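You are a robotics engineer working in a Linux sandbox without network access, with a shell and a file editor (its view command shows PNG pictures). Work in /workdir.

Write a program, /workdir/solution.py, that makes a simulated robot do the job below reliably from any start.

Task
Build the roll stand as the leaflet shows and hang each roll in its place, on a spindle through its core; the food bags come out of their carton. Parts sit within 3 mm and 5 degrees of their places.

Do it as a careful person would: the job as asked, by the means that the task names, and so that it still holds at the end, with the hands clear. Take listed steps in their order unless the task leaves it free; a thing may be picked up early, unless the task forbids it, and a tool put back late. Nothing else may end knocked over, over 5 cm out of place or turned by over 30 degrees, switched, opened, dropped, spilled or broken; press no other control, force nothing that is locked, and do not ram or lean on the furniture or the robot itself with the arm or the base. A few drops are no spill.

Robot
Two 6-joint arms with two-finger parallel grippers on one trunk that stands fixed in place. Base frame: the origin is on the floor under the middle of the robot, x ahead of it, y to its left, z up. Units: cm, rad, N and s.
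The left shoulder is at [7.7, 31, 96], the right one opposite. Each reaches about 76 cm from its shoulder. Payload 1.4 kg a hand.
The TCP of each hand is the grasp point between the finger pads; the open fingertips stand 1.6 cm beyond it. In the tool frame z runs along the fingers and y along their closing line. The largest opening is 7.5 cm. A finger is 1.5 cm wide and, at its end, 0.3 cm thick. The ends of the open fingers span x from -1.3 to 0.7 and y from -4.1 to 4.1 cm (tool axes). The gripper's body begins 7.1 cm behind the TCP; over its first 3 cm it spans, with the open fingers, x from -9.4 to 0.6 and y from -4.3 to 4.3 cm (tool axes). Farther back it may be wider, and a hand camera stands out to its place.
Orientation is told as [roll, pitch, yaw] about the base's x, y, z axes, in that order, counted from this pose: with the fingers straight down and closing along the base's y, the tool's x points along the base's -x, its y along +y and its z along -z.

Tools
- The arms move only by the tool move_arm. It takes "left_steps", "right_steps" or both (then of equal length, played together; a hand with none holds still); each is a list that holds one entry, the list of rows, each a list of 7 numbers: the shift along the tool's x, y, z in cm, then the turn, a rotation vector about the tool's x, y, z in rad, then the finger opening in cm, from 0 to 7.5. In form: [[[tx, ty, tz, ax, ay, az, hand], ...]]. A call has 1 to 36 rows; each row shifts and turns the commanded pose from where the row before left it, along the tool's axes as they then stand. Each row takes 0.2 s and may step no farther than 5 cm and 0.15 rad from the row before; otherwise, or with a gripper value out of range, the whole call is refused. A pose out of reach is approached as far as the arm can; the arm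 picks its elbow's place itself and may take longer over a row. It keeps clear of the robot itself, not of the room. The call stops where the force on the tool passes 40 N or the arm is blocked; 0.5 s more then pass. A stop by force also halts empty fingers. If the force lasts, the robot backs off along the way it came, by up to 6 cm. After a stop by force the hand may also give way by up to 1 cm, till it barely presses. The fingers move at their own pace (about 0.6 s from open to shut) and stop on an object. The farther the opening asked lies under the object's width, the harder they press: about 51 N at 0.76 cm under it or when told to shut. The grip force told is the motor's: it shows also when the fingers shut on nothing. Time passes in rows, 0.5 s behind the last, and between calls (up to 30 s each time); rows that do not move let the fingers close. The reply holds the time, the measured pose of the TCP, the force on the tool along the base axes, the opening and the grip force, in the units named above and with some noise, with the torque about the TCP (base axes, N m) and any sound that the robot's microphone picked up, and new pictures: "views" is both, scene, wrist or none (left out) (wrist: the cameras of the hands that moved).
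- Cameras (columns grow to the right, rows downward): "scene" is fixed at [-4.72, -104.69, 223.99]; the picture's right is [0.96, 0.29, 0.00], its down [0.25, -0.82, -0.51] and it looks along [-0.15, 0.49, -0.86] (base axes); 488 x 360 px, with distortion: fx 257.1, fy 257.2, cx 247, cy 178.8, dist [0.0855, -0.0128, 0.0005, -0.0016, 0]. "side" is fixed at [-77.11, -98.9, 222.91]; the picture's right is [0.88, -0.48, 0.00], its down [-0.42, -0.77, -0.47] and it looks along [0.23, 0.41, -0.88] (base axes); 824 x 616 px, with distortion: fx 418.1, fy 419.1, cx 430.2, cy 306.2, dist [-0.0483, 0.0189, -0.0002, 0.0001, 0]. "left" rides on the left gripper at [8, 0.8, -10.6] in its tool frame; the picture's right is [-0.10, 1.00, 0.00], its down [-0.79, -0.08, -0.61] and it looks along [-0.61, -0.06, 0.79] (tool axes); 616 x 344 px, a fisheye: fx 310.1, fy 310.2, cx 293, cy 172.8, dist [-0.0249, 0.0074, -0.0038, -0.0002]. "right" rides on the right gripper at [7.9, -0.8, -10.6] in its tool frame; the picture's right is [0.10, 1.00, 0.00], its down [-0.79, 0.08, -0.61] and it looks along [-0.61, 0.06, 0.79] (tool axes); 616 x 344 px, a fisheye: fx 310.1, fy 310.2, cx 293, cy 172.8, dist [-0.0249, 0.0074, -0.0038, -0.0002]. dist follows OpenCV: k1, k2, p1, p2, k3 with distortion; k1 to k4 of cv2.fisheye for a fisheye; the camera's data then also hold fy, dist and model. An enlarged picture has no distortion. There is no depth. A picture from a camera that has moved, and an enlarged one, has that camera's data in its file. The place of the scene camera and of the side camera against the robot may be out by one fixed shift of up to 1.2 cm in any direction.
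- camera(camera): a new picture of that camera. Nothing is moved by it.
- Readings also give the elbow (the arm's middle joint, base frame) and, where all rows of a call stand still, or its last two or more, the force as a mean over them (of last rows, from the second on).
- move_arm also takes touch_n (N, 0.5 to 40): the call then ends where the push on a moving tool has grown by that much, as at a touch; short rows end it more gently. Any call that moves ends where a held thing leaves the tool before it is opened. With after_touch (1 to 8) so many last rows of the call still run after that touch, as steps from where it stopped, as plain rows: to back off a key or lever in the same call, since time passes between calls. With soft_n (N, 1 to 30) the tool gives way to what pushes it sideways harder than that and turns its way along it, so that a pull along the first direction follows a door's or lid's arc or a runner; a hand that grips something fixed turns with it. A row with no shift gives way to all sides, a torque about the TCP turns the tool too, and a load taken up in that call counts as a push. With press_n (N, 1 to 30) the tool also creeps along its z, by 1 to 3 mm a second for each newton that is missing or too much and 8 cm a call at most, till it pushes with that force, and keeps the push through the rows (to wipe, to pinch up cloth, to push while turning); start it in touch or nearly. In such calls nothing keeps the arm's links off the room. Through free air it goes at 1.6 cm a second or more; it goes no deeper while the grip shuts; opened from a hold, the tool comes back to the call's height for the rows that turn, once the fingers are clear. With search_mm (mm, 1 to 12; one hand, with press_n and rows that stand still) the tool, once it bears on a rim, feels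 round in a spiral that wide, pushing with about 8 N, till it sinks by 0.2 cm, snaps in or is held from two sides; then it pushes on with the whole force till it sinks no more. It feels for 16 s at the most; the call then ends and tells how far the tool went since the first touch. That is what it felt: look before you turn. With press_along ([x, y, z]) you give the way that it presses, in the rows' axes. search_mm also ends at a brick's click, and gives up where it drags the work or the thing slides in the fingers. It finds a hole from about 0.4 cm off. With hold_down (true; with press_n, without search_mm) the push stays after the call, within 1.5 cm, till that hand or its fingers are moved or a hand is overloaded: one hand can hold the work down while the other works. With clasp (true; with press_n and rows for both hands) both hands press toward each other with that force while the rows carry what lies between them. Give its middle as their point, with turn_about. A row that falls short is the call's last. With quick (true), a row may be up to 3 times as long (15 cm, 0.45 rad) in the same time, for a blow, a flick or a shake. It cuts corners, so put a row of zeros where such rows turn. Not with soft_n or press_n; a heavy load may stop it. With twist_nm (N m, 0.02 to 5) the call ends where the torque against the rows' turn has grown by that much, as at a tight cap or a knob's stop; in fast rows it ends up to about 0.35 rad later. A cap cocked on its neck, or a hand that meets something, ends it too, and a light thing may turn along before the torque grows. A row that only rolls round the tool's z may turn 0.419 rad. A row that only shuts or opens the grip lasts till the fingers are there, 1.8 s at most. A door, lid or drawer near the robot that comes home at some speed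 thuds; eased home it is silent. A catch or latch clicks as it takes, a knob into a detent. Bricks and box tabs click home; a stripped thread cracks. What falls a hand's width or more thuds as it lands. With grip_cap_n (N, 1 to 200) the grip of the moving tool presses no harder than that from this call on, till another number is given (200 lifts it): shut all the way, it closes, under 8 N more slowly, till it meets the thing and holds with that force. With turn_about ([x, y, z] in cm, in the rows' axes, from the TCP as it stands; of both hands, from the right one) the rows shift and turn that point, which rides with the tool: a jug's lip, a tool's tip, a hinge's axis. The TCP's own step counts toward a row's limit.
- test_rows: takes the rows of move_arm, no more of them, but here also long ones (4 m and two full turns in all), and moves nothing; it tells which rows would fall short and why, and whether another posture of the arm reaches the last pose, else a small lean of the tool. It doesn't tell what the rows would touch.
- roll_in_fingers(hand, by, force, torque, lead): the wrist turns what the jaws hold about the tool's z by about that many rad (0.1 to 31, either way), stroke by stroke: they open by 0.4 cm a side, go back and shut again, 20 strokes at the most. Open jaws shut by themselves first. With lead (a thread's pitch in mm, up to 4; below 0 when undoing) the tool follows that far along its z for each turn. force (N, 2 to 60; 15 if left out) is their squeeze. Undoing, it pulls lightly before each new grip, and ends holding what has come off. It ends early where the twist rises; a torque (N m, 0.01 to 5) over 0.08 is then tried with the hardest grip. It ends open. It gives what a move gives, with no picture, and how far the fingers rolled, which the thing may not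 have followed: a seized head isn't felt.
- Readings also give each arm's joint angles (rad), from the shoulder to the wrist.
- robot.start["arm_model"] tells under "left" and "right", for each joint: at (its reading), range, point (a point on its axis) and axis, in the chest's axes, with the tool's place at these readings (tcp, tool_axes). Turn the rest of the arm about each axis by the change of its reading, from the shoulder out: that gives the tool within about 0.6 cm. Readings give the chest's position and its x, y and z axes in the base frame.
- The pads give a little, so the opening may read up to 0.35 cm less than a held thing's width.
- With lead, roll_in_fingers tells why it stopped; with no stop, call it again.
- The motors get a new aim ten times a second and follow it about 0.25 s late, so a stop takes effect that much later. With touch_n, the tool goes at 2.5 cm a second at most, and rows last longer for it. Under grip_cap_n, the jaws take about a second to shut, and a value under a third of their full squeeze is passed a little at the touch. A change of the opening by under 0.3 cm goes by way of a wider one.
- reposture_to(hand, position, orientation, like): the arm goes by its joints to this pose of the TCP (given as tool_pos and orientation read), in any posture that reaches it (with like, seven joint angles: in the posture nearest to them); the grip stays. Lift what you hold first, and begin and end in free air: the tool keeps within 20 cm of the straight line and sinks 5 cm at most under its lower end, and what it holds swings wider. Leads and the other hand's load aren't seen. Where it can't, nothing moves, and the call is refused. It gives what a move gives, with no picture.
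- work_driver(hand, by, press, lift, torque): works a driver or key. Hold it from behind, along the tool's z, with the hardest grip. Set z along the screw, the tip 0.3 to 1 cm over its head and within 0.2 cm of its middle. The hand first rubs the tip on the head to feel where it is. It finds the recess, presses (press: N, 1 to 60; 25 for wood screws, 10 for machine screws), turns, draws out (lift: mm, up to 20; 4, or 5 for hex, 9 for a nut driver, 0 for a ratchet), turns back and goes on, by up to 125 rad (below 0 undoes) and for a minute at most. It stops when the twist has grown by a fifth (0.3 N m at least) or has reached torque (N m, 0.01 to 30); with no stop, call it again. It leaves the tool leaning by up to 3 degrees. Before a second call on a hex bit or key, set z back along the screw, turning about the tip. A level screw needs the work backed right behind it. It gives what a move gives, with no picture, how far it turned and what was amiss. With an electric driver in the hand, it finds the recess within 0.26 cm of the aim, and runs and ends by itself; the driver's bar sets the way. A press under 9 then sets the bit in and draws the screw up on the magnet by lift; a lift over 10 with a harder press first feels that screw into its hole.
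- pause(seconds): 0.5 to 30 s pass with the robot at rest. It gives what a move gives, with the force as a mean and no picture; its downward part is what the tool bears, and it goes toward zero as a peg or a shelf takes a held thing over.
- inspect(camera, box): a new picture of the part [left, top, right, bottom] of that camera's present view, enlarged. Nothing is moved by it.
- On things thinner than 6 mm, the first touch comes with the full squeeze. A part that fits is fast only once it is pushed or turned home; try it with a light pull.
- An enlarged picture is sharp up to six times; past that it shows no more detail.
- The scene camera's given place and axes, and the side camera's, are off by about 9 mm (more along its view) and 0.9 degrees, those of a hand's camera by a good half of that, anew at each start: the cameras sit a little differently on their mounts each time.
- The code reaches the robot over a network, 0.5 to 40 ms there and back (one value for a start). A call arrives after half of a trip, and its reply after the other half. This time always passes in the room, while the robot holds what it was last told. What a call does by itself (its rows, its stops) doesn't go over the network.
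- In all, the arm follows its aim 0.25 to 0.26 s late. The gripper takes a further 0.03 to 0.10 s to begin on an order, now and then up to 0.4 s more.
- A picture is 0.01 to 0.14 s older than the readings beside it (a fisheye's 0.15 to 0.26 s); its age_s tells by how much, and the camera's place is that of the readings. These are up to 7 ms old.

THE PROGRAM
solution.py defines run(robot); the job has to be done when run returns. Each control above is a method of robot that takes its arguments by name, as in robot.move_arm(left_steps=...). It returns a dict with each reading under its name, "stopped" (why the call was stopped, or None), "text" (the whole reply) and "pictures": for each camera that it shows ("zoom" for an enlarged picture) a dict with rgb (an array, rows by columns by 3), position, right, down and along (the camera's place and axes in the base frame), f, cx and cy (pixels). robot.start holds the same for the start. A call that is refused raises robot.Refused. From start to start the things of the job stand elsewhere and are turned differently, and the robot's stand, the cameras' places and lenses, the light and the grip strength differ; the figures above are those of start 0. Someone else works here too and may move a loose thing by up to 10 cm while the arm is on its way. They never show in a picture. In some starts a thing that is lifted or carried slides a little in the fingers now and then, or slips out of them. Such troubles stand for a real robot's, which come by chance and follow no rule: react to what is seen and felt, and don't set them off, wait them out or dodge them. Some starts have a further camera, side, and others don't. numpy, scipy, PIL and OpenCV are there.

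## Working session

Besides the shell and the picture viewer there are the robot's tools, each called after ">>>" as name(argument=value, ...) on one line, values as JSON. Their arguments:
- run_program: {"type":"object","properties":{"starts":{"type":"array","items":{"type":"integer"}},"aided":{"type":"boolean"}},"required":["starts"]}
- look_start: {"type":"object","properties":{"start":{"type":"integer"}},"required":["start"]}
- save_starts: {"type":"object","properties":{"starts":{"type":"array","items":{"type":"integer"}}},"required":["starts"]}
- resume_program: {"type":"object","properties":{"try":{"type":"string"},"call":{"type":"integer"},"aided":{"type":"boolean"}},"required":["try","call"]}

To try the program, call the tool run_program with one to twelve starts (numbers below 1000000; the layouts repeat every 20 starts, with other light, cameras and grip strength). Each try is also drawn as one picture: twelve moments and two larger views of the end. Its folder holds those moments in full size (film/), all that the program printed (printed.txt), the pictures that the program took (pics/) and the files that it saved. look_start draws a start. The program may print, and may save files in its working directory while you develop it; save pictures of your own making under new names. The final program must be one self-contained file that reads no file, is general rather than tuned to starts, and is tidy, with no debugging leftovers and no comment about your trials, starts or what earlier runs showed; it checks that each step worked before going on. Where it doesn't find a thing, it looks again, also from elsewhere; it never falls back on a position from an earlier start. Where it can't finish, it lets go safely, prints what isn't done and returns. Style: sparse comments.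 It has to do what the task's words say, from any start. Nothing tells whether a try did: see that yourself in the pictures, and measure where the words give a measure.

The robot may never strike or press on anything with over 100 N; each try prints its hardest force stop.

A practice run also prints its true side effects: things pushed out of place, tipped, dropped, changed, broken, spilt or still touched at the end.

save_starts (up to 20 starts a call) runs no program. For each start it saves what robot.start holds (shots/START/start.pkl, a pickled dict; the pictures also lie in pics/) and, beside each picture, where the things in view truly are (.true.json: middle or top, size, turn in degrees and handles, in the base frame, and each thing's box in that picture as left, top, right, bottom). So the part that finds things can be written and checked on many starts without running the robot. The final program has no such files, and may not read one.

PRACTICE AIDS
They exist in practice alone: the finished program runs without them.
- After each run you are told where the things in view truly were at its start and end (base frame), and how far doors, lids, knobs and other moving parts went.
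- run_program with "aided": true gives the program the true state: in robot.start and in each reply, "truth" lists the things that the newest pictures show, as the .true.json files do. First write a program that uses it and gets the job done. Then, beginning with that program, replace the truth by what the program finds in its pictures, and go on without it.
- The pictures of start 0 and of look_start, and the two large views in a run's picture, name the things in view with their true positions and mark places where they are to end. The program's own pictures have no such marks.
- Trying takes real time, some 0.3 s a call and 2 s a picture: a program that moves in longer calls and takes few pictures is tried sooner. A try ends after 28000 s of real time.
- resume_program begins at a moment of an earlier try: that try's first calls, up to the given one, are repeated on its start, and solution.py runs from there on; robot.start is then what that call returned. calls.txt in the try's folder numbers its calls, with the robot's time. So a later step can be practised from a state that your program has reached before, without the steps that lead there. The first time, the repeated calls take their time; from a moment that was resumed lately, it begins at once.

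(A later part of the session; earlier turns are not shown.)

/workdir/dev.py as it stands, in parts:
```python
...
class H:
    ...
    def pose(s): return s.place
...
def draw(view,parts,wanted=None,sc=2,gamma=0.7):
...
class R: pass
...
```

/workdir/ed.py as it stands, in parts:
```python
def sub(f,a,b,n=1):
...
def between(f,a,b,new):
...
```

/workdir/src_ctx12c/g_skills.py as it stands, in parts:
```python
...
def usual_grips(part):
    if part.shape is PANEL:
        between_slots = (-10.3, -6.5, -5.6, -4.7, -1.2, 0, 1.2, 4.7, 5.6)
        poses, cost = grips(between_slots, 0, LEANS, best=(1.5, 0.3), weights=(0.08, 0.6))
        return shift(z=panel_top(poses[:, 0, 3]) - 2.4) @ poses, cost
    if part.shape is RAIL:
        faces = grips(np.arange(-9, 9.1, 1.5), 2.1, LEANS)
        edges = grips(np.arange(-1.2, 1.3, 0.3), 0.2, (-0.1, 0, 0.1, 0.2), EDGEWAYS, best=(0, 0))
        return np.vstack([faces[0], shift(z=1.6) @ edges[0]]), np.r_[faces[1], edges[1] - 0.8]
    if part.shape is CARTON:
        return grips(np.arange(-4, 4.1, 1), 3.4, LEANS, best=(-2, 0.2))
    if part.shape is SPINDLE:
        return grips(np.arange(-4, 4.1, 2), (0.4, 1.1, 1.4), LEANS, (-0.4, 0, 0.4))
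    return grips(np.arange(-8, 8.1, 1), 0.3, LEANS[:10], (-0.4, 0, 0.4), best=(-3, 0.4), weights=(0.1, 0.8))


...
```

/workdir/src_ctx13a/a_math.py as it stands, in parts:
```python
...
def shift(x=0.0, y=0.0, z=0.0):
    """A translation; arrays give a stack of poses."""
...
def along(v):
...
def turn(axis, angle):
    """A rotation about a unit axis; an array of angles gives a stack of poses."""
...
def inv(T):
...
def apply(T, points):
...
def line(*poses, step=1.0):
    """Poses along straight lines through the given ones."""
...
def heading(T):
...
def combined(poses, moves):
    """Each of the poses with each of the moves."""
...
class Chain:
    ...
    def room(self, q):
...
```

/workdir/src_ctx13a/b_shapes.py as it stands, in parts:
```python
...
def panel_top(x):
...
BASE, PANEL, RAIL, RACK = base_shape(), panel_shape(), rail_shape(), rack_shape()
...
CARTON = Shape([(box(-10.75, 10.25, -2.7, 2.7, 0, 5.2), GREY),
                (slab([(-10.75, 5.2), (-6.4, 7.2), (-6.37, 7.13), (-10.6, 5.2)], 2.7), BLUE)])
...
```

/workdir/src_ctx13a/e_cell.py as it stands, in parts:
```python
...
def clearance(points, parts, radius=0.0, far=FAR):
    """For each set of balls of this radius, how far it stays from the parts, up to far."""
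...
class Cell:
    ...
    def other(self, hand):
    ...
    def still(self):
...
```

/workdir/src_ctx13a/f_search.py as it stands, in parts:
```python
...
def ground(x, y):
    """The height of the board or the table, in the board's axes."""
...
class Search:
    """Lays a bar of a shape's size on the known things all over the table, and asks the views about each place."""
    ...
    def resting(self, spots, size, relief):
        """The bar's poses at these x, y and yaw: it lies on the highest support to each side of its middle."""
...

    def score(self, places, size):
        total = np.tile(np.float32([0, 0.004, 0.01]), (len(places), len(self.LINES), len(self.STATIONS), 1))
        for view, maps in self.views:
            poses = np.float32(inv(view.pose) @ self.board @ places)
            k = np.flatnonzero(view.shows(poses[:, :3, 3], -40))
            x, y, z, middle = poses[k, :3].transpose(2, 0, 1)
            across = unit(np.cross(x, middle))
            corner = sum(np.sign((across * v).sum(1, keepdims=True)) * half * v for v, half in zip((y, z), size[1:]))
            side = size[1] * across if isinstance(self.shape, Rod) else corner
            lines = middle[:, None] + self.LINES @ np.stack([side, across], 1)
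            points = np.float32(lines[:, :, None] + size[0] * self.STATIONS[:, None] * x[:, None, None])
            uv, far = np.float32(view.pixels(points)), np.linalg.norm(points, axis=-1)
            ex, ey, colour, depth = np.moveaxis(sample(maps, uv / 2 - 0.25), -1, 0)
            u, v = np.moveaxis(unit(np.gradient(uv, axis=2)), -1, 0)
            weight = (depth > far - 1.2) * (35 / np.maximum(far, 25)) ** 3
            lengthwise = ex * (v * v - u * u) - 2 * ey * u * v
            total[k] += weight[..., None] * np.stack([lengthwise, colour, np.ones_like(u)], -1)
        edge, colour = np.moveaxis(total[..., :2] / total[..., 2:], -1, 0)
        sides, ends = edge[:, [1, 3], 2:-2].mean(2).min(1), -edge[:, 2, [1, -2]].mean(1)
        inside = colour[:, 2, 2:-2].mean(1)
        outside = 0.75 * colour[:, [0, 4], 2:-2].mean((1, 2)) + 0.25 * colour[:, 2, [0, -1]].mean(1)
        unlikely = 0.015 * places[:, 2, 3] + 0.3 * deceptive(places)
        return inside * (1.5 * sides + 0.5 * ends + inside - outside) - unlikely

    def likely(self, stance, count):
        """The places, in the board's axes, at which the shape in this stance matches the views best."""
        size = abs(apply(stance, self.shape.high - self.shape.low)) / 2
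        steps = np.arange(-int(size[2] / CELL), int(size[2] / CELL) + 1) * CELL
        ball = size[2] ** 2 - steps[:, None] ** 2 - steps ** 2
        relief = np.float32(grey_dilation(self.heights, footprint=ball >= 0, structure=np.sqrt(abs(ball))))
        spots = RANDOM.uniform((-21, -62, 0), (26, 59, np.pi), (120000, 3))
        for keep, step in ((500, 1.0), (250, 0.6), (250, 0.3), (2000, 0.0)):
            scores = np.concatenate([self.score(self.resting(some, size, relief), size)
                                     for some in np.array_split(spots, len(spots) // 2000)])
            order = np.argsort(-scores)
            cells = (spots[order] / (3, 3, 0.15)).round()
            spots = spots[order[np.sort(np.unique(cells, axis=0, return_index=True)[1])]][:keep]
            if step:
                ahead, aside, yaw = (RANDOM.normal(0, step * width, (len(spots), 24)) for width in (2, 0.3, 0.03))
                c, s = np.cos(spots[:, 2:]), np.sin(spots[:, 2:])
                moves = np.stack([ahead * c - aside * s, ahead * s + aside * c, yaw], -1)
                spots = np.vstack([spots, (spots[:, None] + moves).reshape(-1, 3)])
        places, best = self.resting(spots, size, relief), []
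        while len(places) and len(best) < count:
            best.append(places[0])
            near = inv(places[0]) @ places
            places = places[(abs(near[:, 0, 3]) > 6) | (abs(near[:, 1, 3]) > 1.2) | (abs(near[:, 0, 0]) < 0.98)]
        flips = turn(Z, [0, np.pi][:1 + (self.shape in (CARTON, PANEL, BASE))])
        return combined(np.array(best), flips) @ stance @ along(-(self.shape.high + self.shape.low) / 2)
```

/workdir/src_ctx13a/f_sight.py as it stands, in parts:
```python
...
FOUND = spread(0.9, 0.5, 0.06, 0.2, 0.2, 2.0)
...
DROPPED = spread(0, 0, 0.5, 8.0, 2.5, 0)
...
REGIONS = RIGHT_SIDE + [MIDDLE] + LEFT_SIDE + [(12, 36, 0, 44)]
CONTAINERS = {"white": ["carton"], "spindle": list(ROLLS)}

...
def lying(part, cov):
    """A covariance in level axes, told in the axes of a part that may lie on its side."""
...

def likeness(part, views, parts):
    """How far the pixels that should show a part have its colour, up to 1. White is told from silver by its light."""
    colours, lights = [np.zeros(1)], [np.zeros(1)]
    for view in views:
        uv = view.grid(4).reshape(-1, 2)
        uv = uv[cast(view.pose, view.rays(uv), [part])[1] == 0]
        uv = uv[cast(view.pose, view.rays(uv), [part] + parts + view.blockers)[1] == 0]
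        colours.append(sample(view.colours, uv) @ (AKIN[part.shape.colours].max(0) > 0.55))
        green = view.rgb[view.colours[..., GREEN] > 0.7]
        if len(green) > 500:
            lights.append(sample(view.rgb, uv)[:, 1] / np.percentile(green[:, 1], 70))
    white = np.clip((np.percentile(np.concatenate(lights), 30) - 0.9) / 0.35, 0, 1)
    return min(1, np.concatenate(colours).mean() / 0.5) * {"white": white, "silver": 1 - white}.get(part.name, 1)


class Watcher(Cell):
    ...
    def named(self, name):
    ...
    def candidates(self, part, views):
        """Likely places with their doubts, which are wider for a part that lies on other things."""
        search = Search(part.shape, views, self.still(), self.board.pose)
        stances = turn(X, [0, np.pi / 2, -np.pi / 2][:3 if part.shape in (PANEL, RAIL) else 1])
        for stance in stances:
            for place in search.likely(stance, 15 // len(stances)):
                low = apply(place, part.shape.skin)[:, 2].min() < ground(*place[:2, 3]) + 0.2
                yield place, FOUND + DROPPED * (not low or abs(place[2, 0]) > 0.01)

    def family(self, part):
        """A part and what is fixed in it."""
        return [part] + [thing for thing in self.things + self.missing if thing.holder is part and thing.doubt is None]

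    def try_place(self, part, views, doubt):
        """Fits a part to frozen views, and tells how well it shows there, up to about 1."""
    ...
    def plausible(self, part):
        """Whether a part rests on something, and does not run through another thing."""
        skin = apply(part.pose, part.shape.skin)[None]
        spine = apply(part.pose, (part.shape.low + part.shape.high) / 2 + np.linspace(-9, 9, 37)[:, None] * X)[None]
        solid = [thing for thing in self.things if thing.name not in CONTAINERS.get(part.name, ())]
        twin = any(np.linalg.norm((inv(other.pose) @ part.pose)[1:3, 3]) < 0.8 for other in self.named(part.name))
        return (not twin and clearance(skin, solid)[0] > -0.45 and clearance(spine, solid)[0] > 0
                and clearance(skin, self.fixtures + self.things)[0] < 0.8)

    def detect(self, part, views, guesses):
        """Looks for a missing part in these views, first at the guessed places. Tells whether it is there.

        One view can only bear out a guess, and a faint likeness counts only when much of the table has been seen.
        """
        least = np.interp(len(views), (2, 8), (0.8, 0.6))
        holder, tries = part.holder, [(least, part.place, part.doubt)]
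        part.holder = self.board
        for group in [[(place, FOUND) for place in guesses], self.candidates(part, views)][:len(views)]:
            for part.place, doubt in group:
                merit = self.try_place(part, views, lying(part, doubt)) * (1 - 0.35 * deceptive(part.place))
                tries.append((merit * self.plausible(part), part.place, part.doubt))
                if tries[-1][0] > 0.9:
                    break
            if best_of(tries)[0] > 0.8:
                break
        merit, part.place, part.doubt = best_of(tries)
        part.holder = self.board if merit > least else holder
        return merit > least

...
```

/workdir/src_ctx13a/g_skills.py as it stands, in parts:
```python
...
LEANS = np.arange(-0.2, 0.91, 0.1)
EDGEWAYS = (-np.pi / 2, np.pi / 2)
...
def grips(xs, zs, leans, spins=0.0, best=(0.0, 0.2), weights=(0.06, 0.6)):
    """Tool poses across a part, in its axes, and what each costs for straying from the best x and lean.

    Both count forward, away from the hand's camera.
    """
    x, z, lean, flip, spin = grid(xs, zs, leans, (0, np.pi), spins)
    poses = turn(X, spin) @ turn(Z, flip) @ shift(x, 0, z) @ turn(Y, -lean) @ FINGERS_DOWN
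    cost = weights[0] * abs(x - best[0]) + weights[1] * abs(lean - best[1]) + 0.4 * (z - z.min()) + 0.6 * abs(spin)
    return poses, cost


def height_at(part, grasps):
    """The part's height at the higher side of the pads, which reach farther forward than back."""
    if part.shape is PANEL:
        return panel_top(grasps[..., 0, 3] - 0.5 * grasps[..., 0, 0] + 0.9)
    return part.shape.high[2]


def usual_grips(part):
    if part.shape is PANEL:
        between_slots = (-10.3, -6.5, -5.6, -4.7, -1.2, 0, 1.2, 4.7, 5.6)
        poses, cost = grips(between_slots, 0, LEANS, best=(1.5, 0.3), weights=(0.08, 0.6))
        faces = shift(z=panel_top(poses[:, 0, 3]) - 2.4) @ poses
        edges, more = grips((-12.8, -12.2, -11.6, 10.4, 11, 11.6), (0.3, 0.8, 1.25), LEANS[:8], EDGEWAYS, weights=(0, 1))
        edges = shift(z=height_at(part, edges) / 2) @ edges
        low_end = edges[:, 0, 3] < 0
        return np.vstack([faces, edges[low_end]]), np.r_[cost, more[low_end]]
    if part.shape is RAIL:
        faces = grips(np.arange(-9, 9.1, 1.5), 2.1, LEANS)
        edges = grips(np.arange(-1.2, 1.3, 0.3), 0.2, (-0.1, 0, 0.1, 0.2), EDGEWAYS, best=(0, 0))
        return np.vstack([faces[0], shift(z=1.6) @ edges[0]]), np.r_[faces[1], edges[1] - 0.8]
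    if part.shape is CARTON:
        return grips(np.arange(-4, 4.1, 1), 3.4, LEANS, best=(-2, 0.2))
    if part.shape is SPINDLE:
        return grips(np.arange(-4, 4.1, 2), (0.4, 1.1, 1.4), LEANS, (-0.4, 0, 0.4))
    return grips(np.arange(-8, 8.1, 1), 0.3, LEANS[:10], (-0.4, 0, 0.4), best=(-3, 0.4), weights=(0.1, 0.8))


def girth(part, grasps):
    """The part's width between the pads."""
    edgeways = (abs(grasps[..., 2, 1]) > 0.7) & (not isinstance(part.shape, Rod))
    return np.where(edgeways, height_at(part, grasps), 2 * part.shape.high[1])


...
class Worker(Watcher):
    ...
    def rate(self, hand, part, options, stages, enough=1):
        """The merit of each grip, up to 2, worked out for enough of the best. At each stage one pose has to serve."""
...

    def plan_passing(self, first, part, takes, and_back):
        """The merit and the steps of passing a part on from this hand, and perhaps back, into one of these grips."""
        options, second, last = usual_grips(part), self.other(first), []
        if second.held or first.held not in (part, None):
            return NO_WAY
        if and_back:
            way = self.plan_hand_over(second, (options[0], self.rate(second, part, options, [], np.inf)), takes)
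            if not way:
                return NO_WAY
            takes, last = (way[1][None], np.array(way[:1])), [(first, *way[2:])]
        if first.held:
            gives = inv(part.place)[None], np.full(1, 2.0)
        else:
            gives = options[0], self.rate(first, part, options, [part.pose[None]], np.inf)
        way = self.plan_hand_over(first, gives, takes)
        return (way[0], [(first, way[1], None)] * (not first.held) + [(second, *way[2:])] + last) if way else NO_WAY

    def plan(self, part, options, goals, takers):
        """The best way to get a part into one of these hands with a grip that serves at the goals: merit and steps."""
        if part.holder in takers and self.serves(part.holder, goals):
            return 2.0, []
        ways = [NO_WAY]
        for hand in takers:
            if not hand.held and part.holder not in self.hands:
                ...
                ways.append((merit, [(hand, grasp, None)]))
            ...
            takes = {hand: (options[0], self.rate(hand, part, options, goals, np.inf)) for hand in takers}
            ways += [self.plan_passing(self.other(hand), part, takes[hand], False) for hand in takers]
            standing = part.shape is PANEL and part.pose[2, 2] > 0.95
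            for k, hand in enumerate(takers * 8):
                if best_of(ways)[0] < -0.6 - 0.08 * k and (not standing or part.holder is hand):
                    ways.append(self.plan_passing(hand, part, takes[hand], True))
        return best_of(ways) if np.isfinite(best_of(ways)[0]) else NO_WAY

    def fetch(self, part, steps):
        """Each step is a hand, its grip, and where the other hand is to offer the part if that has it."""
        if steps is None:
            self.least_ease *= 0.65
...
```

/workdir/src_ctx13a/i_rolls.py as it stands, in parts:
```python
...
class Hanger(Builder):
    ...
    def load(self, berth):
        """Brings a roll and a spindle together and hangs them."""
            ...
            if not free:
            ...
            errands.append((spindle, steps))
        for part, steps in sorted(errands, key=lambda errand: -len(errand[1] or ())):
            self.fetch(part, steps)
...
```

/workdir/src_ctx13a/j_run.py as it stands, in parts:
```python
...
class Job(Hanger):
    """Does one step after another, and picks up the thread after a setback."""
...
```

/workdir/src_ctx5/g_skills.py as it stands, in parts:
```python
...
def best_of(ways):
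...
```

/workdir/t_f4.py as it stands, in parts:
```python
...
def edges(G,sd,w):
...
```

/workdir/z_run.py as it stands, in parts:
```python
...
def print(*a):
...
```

View /workdir/v/m.png

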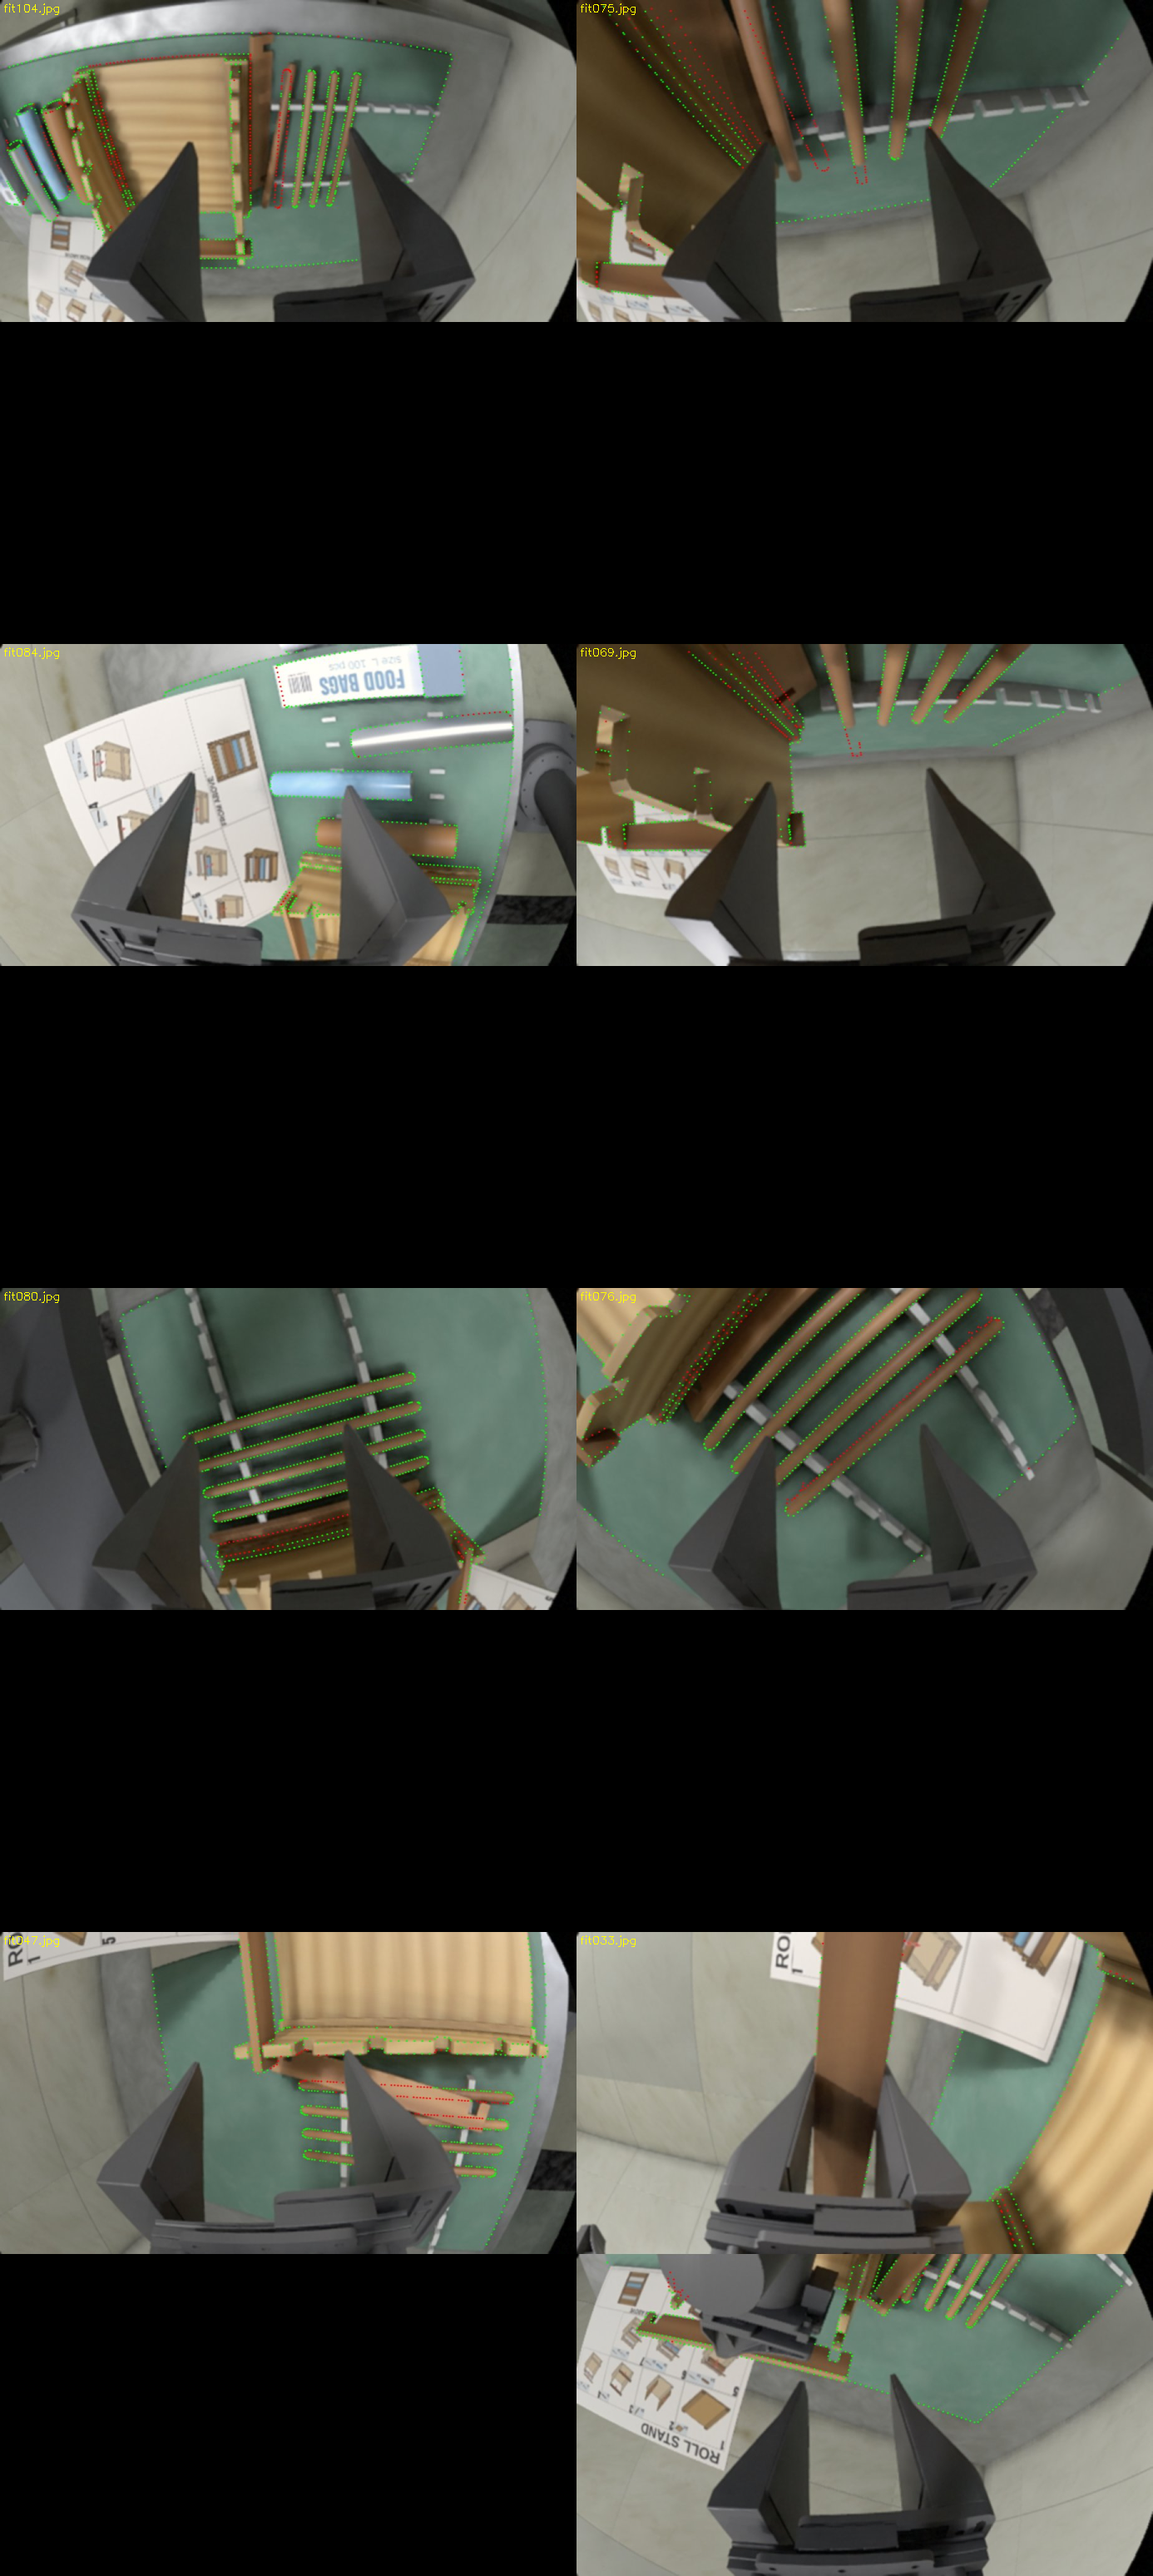

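```bash
cd /workdir && cat > e.py <<'E'
from ed import *
f='src/f_search.py'
sub(f,'''    def likely(self, stance, count):
        """The places, in the board's axes, at which the shape in this stance matches the views best."""
        size = abs(apply(stance, self.shape.high - self.shape.low)) / 2
''','''    def likely(self, stances, count):
        """The places, in the board's axes, that match the views best, for stances that take up the same room."""
        size = abs(stances[0, :3, :3]) @ (self.shape.high - self.shape.low) / 2
''')
sub(f,"return combined(np.array(best), flips) @ stance @ along(","return combined(np.array(best), combined(flips, stances)) @ along(")
f='src/f_sight.py'
between(f,"        stances = turn(X, [0, np.pi / 2,","    def family(",'''        for angles in STANCES.get(part.name, [[0]]):
            for place in search.likely(turn(X, np.radians(angles)), 5 if part.name in STANCES else 15):
                low = apply(place, part.shape.skin)[:, 2].min() < ground(*place[:2, 3]) + 0.2
                yield place, FOUND + DROPPED * (not low or abs(place[2, :3]).max() < 0.99995)

''')
sub(f,'''CONTAINERS = {''','''# Degrees about its length at which a flat part may stand, lie or lean.
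STANCES = {"panel": ([0], [90, -90], [45, -45]), "rail": ([0, 180], [90, -90], [55, -55, 125, -125])}
CONTAINERS = {''')
between(f,"        spine = apply(part.pose, (part.shape.low","    def detect(",'''        solid = [thing for thing in self.things if thing.name not in CONTAINERS.get(part.name, ())]
        twin = any(np.linalg.norm((inv(other.pose) @ part.pose)[1:3, 3]) < 0.8 for other in self.named(part.name))
        pierced = part.name in STANCES and any(clearance(spine(rod), [part])[0] < 0 for rod in self.named("spindle"))
        return (not twin and not pierced and clearance(skin, solid)[0] > -0.45 and clearance(spine(part), solid)[0] > 0
                and clearance(skin, self.fixtures + self.things)[0] < 0.8)

''')
sub(f,'''def likeness(''','''def spine(part):
    """Points along a part's middle line."""
    return apply(part.pose, (part.shape.low + part.shape.high) / 2 + np.linspace(-9, 9, 37)[:, None] * X)[None]


def likeness(''')
f='src/g_skills.py'
between(f,"        faces = shift(z=panel_top(poses[:, 0, 3]) - 2.4) @ poses","    if part.shape is RAIL:","        return shift(z=panel_top(poses[:, 0, 3]) - 2.4) @ poses, cost\n")
between(f,"def height_at(","def usual_grips(","")
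sub(f,'''def girth(part, grasps):''','''def spare_grips(part):
    """Grips that only serve to pick up a part that lies awkwardly."""
    tips = (0.3, 0.8, 1.2)
    if part.shape is PANEL:
        poses, cost = grips((-12.8, -12.2, -11.6, 10.4, 11, 11.6), tips, LEANS[:8], EDGEWAYS, weights=(0, 1))
        low_end = poses[:, 0, 3] < 0
        return (shift(z=height_at(part, poses) / 2) @ poses)[low_end], cost[low_end]
    if part.shape is RAIL:
        xs = np.arange(-12, 12.1, 1.5)
        ways = grips(xs, tips, LEANS[::2], EDGEWAYS), grips(xs, (1.0, 1.6, 2.2), LEANS[::2], (0, np.pi))
        return shift(z=1.6) @ np.vstack([poses for poses, _ in ways]), np.concatenate([cost % 1.88 for _, cost in ways])
    xs = np.linspace(1 - part.shape.high[0], part.shape.high[0] - 2, 9)
    return grips(xs, tips, LEANS[::2], np.linspace(-0.75, 0.75, 7))


def height_at(part, grasps):
    """The part's height at the higher side of the pads, which reach farther forward than back."""
    if part.shape is PANEL:
        return panel_top(grasps[..., 0, 3] - 0.5 * grasps[..., 0, 0] + 0.9)
    return part.shape.high[2]


def girth(part, grasps):''')
sub(f,"+ 0.6 * abs(spin)\n","+ 0.6 * abs(spin)\n")
sub(f,'''        ways = grips(xs, tips, LEANS[::2], EDGEWAYS), grips(xs, (1.0, 1.6, 2.2), LEANS[::2], (0, np.pi))
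        return shift(z=1.6) @ np.vstack([poses for poses, _ in ways]), np.concatenate([cost % 1.88 for _, cost in ways])
''','''        edges, faces = grips(xs, tips, LEANS[::2], EDGEWAYS), grips(xs, (1.0, 1.6, 2.2), LEANS[::2])
        poses = np.vstack([edges[0], faces[0], turn(X, np.pi) @ faces[0]])
        return shift(z=1.6) @ poses, np.r_[edges[1] - 0.8, faces[1], faces[1]]
''')
sub(f,'''    def plan_passing(self, first, part, takes, and_back):
        """The merit and the steps of passing a part on from this hand, and perhaps back, into one of these grips."""
''','''    def plan_passing(self, first, part, picks, takes, and_back):
        """The merit and the steps of picking a part up and passing it on, and perhaps back, into one of the takes."""
''')
sub(f,"gives = options[0], self.rate(first, part, options, [part.pose[None]], np.inf)","gives = picks[0], self.rate(first, part, picks, [part.pose[None]], 150)")
between(f,"            ways += [self.plan_passing(self.other(hand)","        return best_of(ways) if np.isfinite","""            standing = part.shape is PANEL and part.pose[2, 2] > 0.95
            for picks in (usual_grips(part), spare_grips(part)):
                ways += [self.plan_passing(self.other(hand), part, picks, takes[hand], False) for hand in takers]
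                for k, hand in enumerate(takers * 8):
                    if best_of(ways)[0] < -0.6 - 0.08 * k and (not standing or part.holder is hand):
                        ways.append(self.plan_passing(hand, part, picks, takes[hand], True))
                if standing or part.holder in self.hands or np.isfinite(best_of(ways)[0]):
                    break
""")
f='src/i_rolls.py'
sub(f,"key=lambda errand: -len(errand[1] or ()))","key=lambda errand: -9 if errand[1] is None else -len(errand[1]))")
E
python3 e.py; sed -i 's/\[part.pose\[None\]\], 150)/[part.pose[None]], np.inf)/' src/g_skills.py; cat > t_det2.py <<'E'
from dev import *
import sys
KEY=dict(panel='panel',rail='rail',spindle='spindle',silver='silver',brown='brown',blue='blue',white='white')
for f in sys.argv[1:]:
    d=load(f);c=d['cell'];part=d['part'];views=d['views'];t=time.time()
    ok=c.detect(part,views,d['guesses']);B=d['truth']['board']
    mid=apply(part.place,(part.shape.low+part.shape.high)/2)
    T=[(apply(inv(B),t['centre']),t['tilt']) for t in d['truth']['now'] if KEY[part.name] in t['name'] and (t['tilt']>10)]
    print(f[5:],len(views),ok,mid.round(1),'tilt',round(np.degrees(np.arccos(part.place[2,2]))),'true',[(v.round(1).tolist(),a) for v,a in T],f'{time.time()-t:.0f}s',flush=True)
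E
ls runs/032_start{232,237,239,243}/det*rail.pkl | wc -l; ls runs/032_start{232,237,239,243}/det*rail.pkl | tr '\n' ' ' | sed 's/runs\/032_start//g; s/rail.pkl//g'
```

```text
94
232/det116 232/det119 232/det122 232/det125 232/det128 232/det146 232/det149 232/det152 232/det155 232/det158 232/det161 232/det164 232/det167 232/det170 232/det173 232/det176 232/det223 232/det226 232/det229 232/det234 232/det237 232/det240 232/det243 232/det246 232/det249 232/det252 232/det268 232/det271 232/det274 232/det277 232/det280 232/det283 232/det295 232/det298 232/det301 232/det304 232/det307 232/det311 232/det314 232/det317 232/det320 232/det323 232/det326 232/det329 232/det332 232/det335 237/det102 237/det105 237/det108 237/det111 237/det114 237/det162 237/det165 237/det168 237/det171 237/det174 237/det186 237/det189 237/det192 237/det195 237/det198 237/det201 237/det226 237/det229 237/det232 237/det250 237/det253 237/det256 237/det259 237/det263 237/det266 237/det269 239/det142 239/det145 239/det148 239/det169 239/det172 239/det175 239/det178 239/det181 239/det184 239/det187 239/det190 239/det193 239/det215 239/det218 239/det221 239/det243 243/det109 243/det112 243/det159 243/det164 243/det176 243/det183 
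```

```bash
cd /workdir && export OMP_NUM_THREADS=1 OPENBLAS_NUM_THREADS=1; (python3 t_det2.py runs/032_start232/det{119,128,176,252,283}rail.pkl runs/032_start237/det{105,114,174,232}rail.pkl runs/032_start239/det{148,193,221}rail.pkl runs/032_start243/det{112,159}rail.pkl > a.out 2>&1 &) ; python3 t_det2.py runs/030_start1/det{054,064,082}panel.pkl runs/030_start3/det{057,064}panel.pkl runs/030_start6/det{056,066,084}panel.pkl runs/030_start9/det{054,064,082}panel.pkl runs/030_start13/det{056,066}panel.pkl runs/030_start8/det{055,061}panel.pkl; sleep 5; cat a.out
```

```text
030_start1/det054panel.pkl 2 False [  0.1 -11.7  12.4] tilt 1 true [([9.7, 40.3, 6.4], 46)] 16s
030_start1/det064panel.pkl 5 False [  0.1 -11.7  12.4] tilt 1 true [([9.7, 40.3, 6.4], 46)] 25s
030_start1/det082panel.pkl 11 False [  0.1 -11.7  12.4] tilt 1 true [([9.7, 40.3, 6.4], 46)] 38s
030_start3/det057panel.pkl 2 False [  0.1 -11.8  12.3] tilt 2 true [([11.2, 11.6, 4.7], 44)] 18s
030_start3/det064panel.pkl 4 False [  0.1 -11.8  12.3] tilt 2 true [([11.2, 11.6, 4.7], 44)] 27s
030_start6/det056panel.pkl 2 False [  0.2 -11.6  12.4] tilt 1 true [([7.3, 24.6, 2.9], 90)] 20s
030_start6/det066panel.pkl 4 False [  0.2 -11.6  12.4] tilt 1 true [([7.3, 24.6, 2.9], 90)] 29s
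030_start6/det084panel.pkl 8 False [  0.2 -11.6  12.4] tilt 1 true [([7.3, 24.6, 2.9], 90)] 39s
030_start9/det054panel.pkl 2 False [  0.2 -11.2  12. ] tilt 1 true [([11.2, 19.2, 2.5], 91)] 23s
030_start9/det064panel.pkl 3 False [  0.2 -11.2  12. ] tilt 1 true [([11.2, 19.2, 2.5], 91)] 27s
030_start9/det082panel.pkl 8 False [  0.2 -11.2  12. ] tilt 1 true [([11.2, 19.2, 2.5], 91)] 38s
030_start13/det056panel.pkl 2 False [  0.3 -11.8  12.5] tilt 2 true [([9.2, 14.3, 3.2], 85)] 20s
030_start13/det066panel.pkl 5 False [  0.3 -11.8  12.5] tilt 2 true [([9.2, 14.3, 3.2], 85)] 34s
030_start8/det055panel.pkl 2 False [  0.1 -12.   12.6] tilt 2 true [([5.8, -0.7, 2.1], 90)] 20s
030_start8/det061panel.pkl 4 False [  0.1 -12.   12.6] tilt 2 true [([5.8, -0.7, 2.1], 90)] 28s
032_start232/det119rail.pkl 2 False [-11.1  11.1  22.5] tilt 19 true [([-4.7, 14.4, 1.2], 57)] 11s
032_start232/det128rail.pkl 5 True [ 0.6 28.4  3.4] tilt 13 true [([-4.7, 14.4, 1.2], 57)] 19s
032_start232/det176rail.pkl 11 True [-4.8 14.4  1.3] tilt 57 true [([-4.7, 14.4, 1.2], 57)] 26s
032_start232/det252rail.pkl 10 True [-4.7 14.3  1.3] tilt 91 true [([-4.7, 14.4, 1.2], 57)] 26s
032_start232/det283rail.pkl 6 True [-4.8 14.5  1.2] tilt 56 true [([-4.7, 14.4, 1.2], 57)] 22s
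032_start237/det105rail.pkl 2 True [-7.3 14.3  2. ] tilt 125 true [([-7.3, 14.4, 1.2], 124)] 12s
032_start237/det114rail.pkl 5 True [-7.3 14.4  1.4] tilt 124 true [([-7.3, 14.4, 1.2], 124)] 17s
032_start237/det174rail.pkl 5 True [-7.3 14.5  1.2] tilt 123 true [([-7.3, 14.4, 1.2], 123)] 18s
032_start237/det232rail.pkl 4 True [-7.3 14.5  1.4] tilt 124 true [([-7.3, 14.4, 1.2], 123)] 21s
032_start239/det148rail.pkl 3 True [-0.3 26.8  3.5] tilt 150 true [([-1.5, 14.6, 1.3], 50)] 15s
032_start239/det193rail.pkl 9 True [-1.6 14.5  1.4] tilt 54 true [([-1.5, 14.6, 1.3], 50)] 32s
032_start239/det221rail.pkl 4 True [-1.6 14.6  1.5] tilt 53 true [([-1.5, 14.6, 1.3], 50)] 22s
032_start243/det112rail.pkl 2 True [ 3.9 17.2  2.6] tilt 86 true [([3.3, 17.1, 2.7], 78)] 12s
032_start243/det159rail.pkl 1 True [ 3.3 17.1  2.7] tilt 77 true [([3.3, 17.1, 2.7], 78)] 0s
```

```bash
cd /workdir && cat > e.py <<'E'
from ed import *
f='src/f_search.py'
sub(f,"    def score(self, places, size):","    def score(self, places, size, taper):")
sub(f,'''            lines = middle[:, None] + self.LINES @ np.stack([side, across], 1)
            points = np.float32(lines[:, :, None] + size[0] * self.STATIONS[:, None] * x[:, None, None])
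''','''            terms = np.broadcast_arrays(1, size[0] * self.STATIONS, self.LINES[:, :1] * (1 + taper * self.STATIONS),
                                        self.LINES[:, 1:])
            points = np.float32(np.stack(terms, -1) @ np.stack([middle, x, side, across], 1)[:, None])
''')
sub(f,'''        size = abs(stances[0, :3, :3]) @ (self.shape.high - self.shape.low) / 2
''','''        size, frame = (self.shape.high - self.shape.low) / 2, along((self.shape.high + self.shape.low) / 2)
        taper = (panel_top(size[0]) / panel_top(0) - 1) * (self.shape is PANEL and stances[0, 2, 2] < 0.9)
        if taper:
            size[2] = panel_top(0) / 2
            frame = shift(z=size[2]) @ turn(Y, -taper * size[2] / size[0])
        size = abs(stances[0, :3, :3]) @ size
''')
sub(f,"(26, 59, np.pi), (120000, 3))","(26, 59, 2 * np.pi if taper else np.pi), (120000, 3))")
sub(f,"self.score(self.resting(some, size, relief), size)","self.score(self.resting(some, size, relief), size, taper)")
sub(f,"flips = turn(Z, [0, np.pi][:1 + (self.shape in (CARTON, PANEL, BASE))])","flips = turn(Z, [0, np.pi][:1 + (self.shape in (CARTON, PANEL, BASE) and not taper)])")
sub(f,"@ along(-(self.shape.high + self.shape.low) / 2)","@ inv(frame)")
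E
python3 e.py; cat > t_det3.py <<'E'
from dev import *
import sys
tp=Job.try_place
for f in sys.argv[1:]:
    d=load(f);c=d['cell'];part=d['part'];views=d['views'];t0=time.time();B=d['truth']['board']
    T=[(apply(inv(B),t['centre']),t['tilt']) for t in d['truth']['now'] if part.name in t['name'] and (t['tilt']>10)]
    M=(part.shape.low+part.shape.high)/2;R=[]
    def t(s,part,views,doubt):
        p0=part.place;m=tp(s,part,views,doubt);R.append((m,p0,part.place,s.plausible(part),len(R)));return m
    Job.try_place=t
    ok=c.detect(part,views,d['guesses'])
    print(f[5:],len(views),ok,apply(part.place,M).round(1),'true',[(v.round(1).tolist(),a) for v,a in T],f'{time.time()-t0:.0f}s')
    for m,a,b,p,n in sorted(R,key=lambda r:np.linalg.norm(apply(r[2],M)-T[0][0]))[:3]:
        print('    #',n,apply(a,M).round(1),'->',apply(b,M).round(1),'tilt',round(np.degrees(np.arccos(a[2,2]))),round(np.degrees(np.arccos(b[2,2]))),'yaw',round(np.degrees(heading(b))),'m %.2f'%m,p,flush=True)
E
export OMP_NUM_THREADS=1 OPENBLAS_NUM_THREADS=1; (python3 t_det3.py runs/030_start1/det{064,082}panel.pkl runs/030_start3/det064panel.pkl runs/030_start6/det{056,066}panel.pkl > a.out 2>&1 &) ; python3 t_det3.py runs/030_start9/det{054,064}panel.pkl runs/030_start13/det{056,066}panel.pkl runs/030_start8/det{055,061}panel.pkl; sleep 8; cat a.out
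```

```text
030_start9/det054panel.pkl 2 False [  0.2 -11.2  12. ] true [([11.2, 19.2, 2.5], 91)] 15s
    # 22 [12.   4.4  3.3] -> [11.9  3.8  1.1] tilt 90 109 yaw -95 m 0.32 False
    # 21 [9.  4.2 3.3] -> [8.  3.8 2.7] tilt 90 90 yaw -86 m 0.58 False
    # 25 [8.  4.5 3.2] -> [7.8 3.6 1.9] tilt 90 101 yaw -94 m 0.29 False
030_start9/det064panel.pkl 3 False [  0.2 -11.2  12. ] true [([11.2, 19.2, 2.5], 91)] 18s
    # 25 [7.9 4.5 3.1] -> [7.6 4.4 3.2] tilt 90 88 yaw -93 m 0.45 True
    # 21 [9.1 4.3 3.3] -> [7.9 3.9 2.5] tilt 90 94 yaw -87 m 0.54 False
    # 22 [12.1  4.3  3.3] -> [11.9  3.6  1.4] tilt 90 108 yaw -96 m 0.37 False
030_start13/det056panel.pkl 2 False [  0.3 -11.8  12.5] true [([9.2, 14.3, 3.2], 85)] 16s
    # 25 [13.6 15.   2. ] -> [11.9 15.3  2.2] tilt 91 91 yaw 19 m 0.66 False
    # 26 [12.7 17.8  2. ] -> [11.7 18.   2.4] tilt 91 91 yaw 10 m 0.68 False
    # 36 [9.1 7.4 7.1] -> [9.  7.2 7.1] tilt 45 46 yaw 40 m 0.14 False
030_start13/det066panel.pkl 5 False [  0.3 -11.8  12.5] true [([9.2, 14.3, 3.2], 85)] 27s
    # 24 [13.7 13.8  1.3] -> [12.7 13.9  2.3] tilt 90 84 yaw -176 m 0.28 False
    # 28 [12.6 17.6  2.3] -> [11.6 16.5  1.3] tilt 89 101 yaw -179 m 0.15 False
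    # 21 [13.8 15.3  0.5] -> [11.5 15.7  0.5] tilt 90 90 yaw 18 m 0.35 False
030_start8/det055panel.pkl 2 False [  0.1 -12.   12.6] true [([5.8, -0.7, 2.1], 90)] 14s
    # 29 [ 6.5 -1.   2.1] -> [ 6.  -0.8  2.2] tilt 90 91 yaw -157 m 0.32 True
    # 23 [ 5.3 -3.2  2.1] -> [ 5.6 -3.9  2. ] tilt 90 90 yaw -180 m 0.55 True
    # 30 [ 7.3 -3.9  2.1] -> [ 7.3 -4.4  1.2] tilt 90 98 yaw -171 m 0.23 False
030_start8/det061panel.pkl 4 False [  0.1 -12.   12.6] true [([5.8, -0.7, 2.1], 90)] 20s
    # 21 [ 5.2 -3.3  2.1] -> [ 5.6 -3.9  2. ] tilt 90 90 yaw 180 m 0.50 True
    # 18 [ 5.1 -0.7  8.1] -> [ 4.6 -1.4  7.7] tilt 2 8 yaw -26 m 0.30 True
    # 22 [ 5.  -6.3  2.1] -> [ 5.3 -6.5  1.7] tilt 90 91 yaw 175 m 0.51 False
030_start1/det064panel.pkl 5 False [  0.1 -11.7  12.4] true [([9.7, 40.3, 6.4], 46)] 24s
    # 10 [ 6.  42.5  6.2] -> [ 6.  42.6  6.2] tilt 0 0 yaw 0 m 0.00 False
    # 9 [ 6.  38.7  6.2] -> [ 5.4 38.4  6.2] tilt 0 0 yaw -2 m 0.07 True
    # 5 [ 3.  38.7  6.2] -> [ 3.1 38.3  6.2] tilt 0 0 yaw -3 m 0.09 True
030_start1/det082panel.pkl 11 False [  0.1 -11.7  12.4] true [([9.7, 40.3, 6.4], 46)] 39s
    # 31 [ 8.8 39.   7.6] -> [ 9.6 40.   6.8] tilt 45 54 yaw -179 m 0.26 False
    # 23 [ 9.7 39.8  6.5] -> [ 9.6 39.4  6.4] tilt 92 91 yaw 1 m 0.23 True
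    # 24 [10.  42.8  6.5] -> [ 9.5 42.5  6.4] tilt 92 93 yaw -12 m 0.25 False
030_start3/det064panel.pkl 4 False [  0.1 -11.8  12.3] true [([11.2, 11.6, 4.7], 44)] 21s
    # 15 [10.2 10.6  8.8] -> [10.3 11.   8.7] tilt 0 1 yaw 171 m 0.25 True
    # 16 [10.2 10.6  8.8] -> [10.8  9.6  8.9] tilt 0 13 yaw -7 m 0.23 True
    # 28 [12.4 -0.4  3.3] -> [11.8  0.9  1.7] tilt 90 111 yaw -97 m 0.49 False
030_start6/det056panel.pkl 2 False [  0.2 -11.6  12.4] true [([7.3, 24.6, 2.9], 90)] 15s
    # 9 [ 6.  38.7  6.2] -> [ 6.  38.7  6.2] tilt 0 0 yaw 0 m 0.00 True
    # 5 [ 3.  38.7  6.2] -> [ 3.  38.7  6.2] tilt 0 0 yaw 0 m 0.00 True
    # 1 [ 0.  38.7  6.2] -> [ 0.  38.7  6.2] tilt 0 0 yaw 0 m 0.00 True
```

```bash
cd /workdir && cat > t_det4.py <<'E'
from dev import *
import sys
TR={'8':([5.78,4.58,2.2],[90,0,-4]),'13':([8.26,20.09,2.72],[85,0,10]),'6':([7.41,30.67,2.76],[90,-1,-3]),'9':([9.71,24.6,2.92],[91,8,16]),'16':([14.23,8.91,2.19],[92,5,23])}
ims=[]
for f in sys.argv[1:]:
    d=load(f);c=d['cell'];part=d['part'];views=d['views'];s=f.split('start')[1].split('/')[0]
    P=along(np.array(TR[s][0]));P[:3,:3]=Rotation.from_euler('xyz',TR[s][1],degrees=True).as_matrix()
    part.holder=c.board;part.place=P;m=c.try_place(part,views,lying(part,FOUND+DROPPED))
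    S=Search(PANEL,views,c.still(),c.board.pose)
    size=np.array([14,4.39,.5]);taper=panel_top(14)/panel_top(0)-1
    frame=shift(z=4.39)@turn(Y,-taper*4.39/14);bar=part.place@frame@turn(X,-np.pi/2)
    spot=np.array([[bar[0,3],bar[1,3],heading(bar)]]);rel=np.float32(S.heights)
    rest=S.resting(spot,size,rel)
    print(f[5:],len(views),'merit at truth %.2f'%m,c.plausible(part),part.place[:3,3],'score true',S.score(bar[None],size,taper),'rested',S.score(rest,size,taper),rest[0,2,3].round(1),bar[2,3].round(1),end=' ')
    L=S.likely(turn(X,[np.pi/2]),5)@frame@turn(X,-np.pi/2);print('best',S.score(L,size,taper))
    ims+=[draw(v,c.still()+[part],[part],sc=1) for v in views[:2]]
cv2.imwrite('v/a.png',np.vstack([np.hstack(ims[k:k+2]) for k in range(0,len(ims),2)]))
E
python3 t_det4.py runs/030_start8/det061panel.pkl runs/030_start13/det066panel.pkl runs/030_start6/det066panel.pkl runs/030_start9/det064panel.pkl
```

```text
030_start8/det061panel.pkl 4 merit at truth 0.94 True [6.31 5.28 2.07] score true [0.76] rested [0.57] 1.6 2.1 best [0.91 0.87 0.85 0.83 0.8 ]
030_start13/det066panel.pkl 5 merit at truth 0.90 True [ 8.34 20.1   2.71] score true [0.62] rested [-0.06] 0.0 3.0 best [1.04 0.93 0.9  0.86 0.85]
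030_start6/det066panel.pkl 4 merit at truth 0.73 False [ 7.09 30.67  2.66] score true [0.18] rested [0.18] 1.8 2.4 best [0.92 0.79 0.76 0.73 0.71]
030_start9/det064panel.pkl 3 merit at truth 0.94 True [ 9.71 24.78  2.8 ] score true [0.27] rested [0.23] 2.1 2.7 best [0.85 0.79 0.79 0.77 0.73]
```

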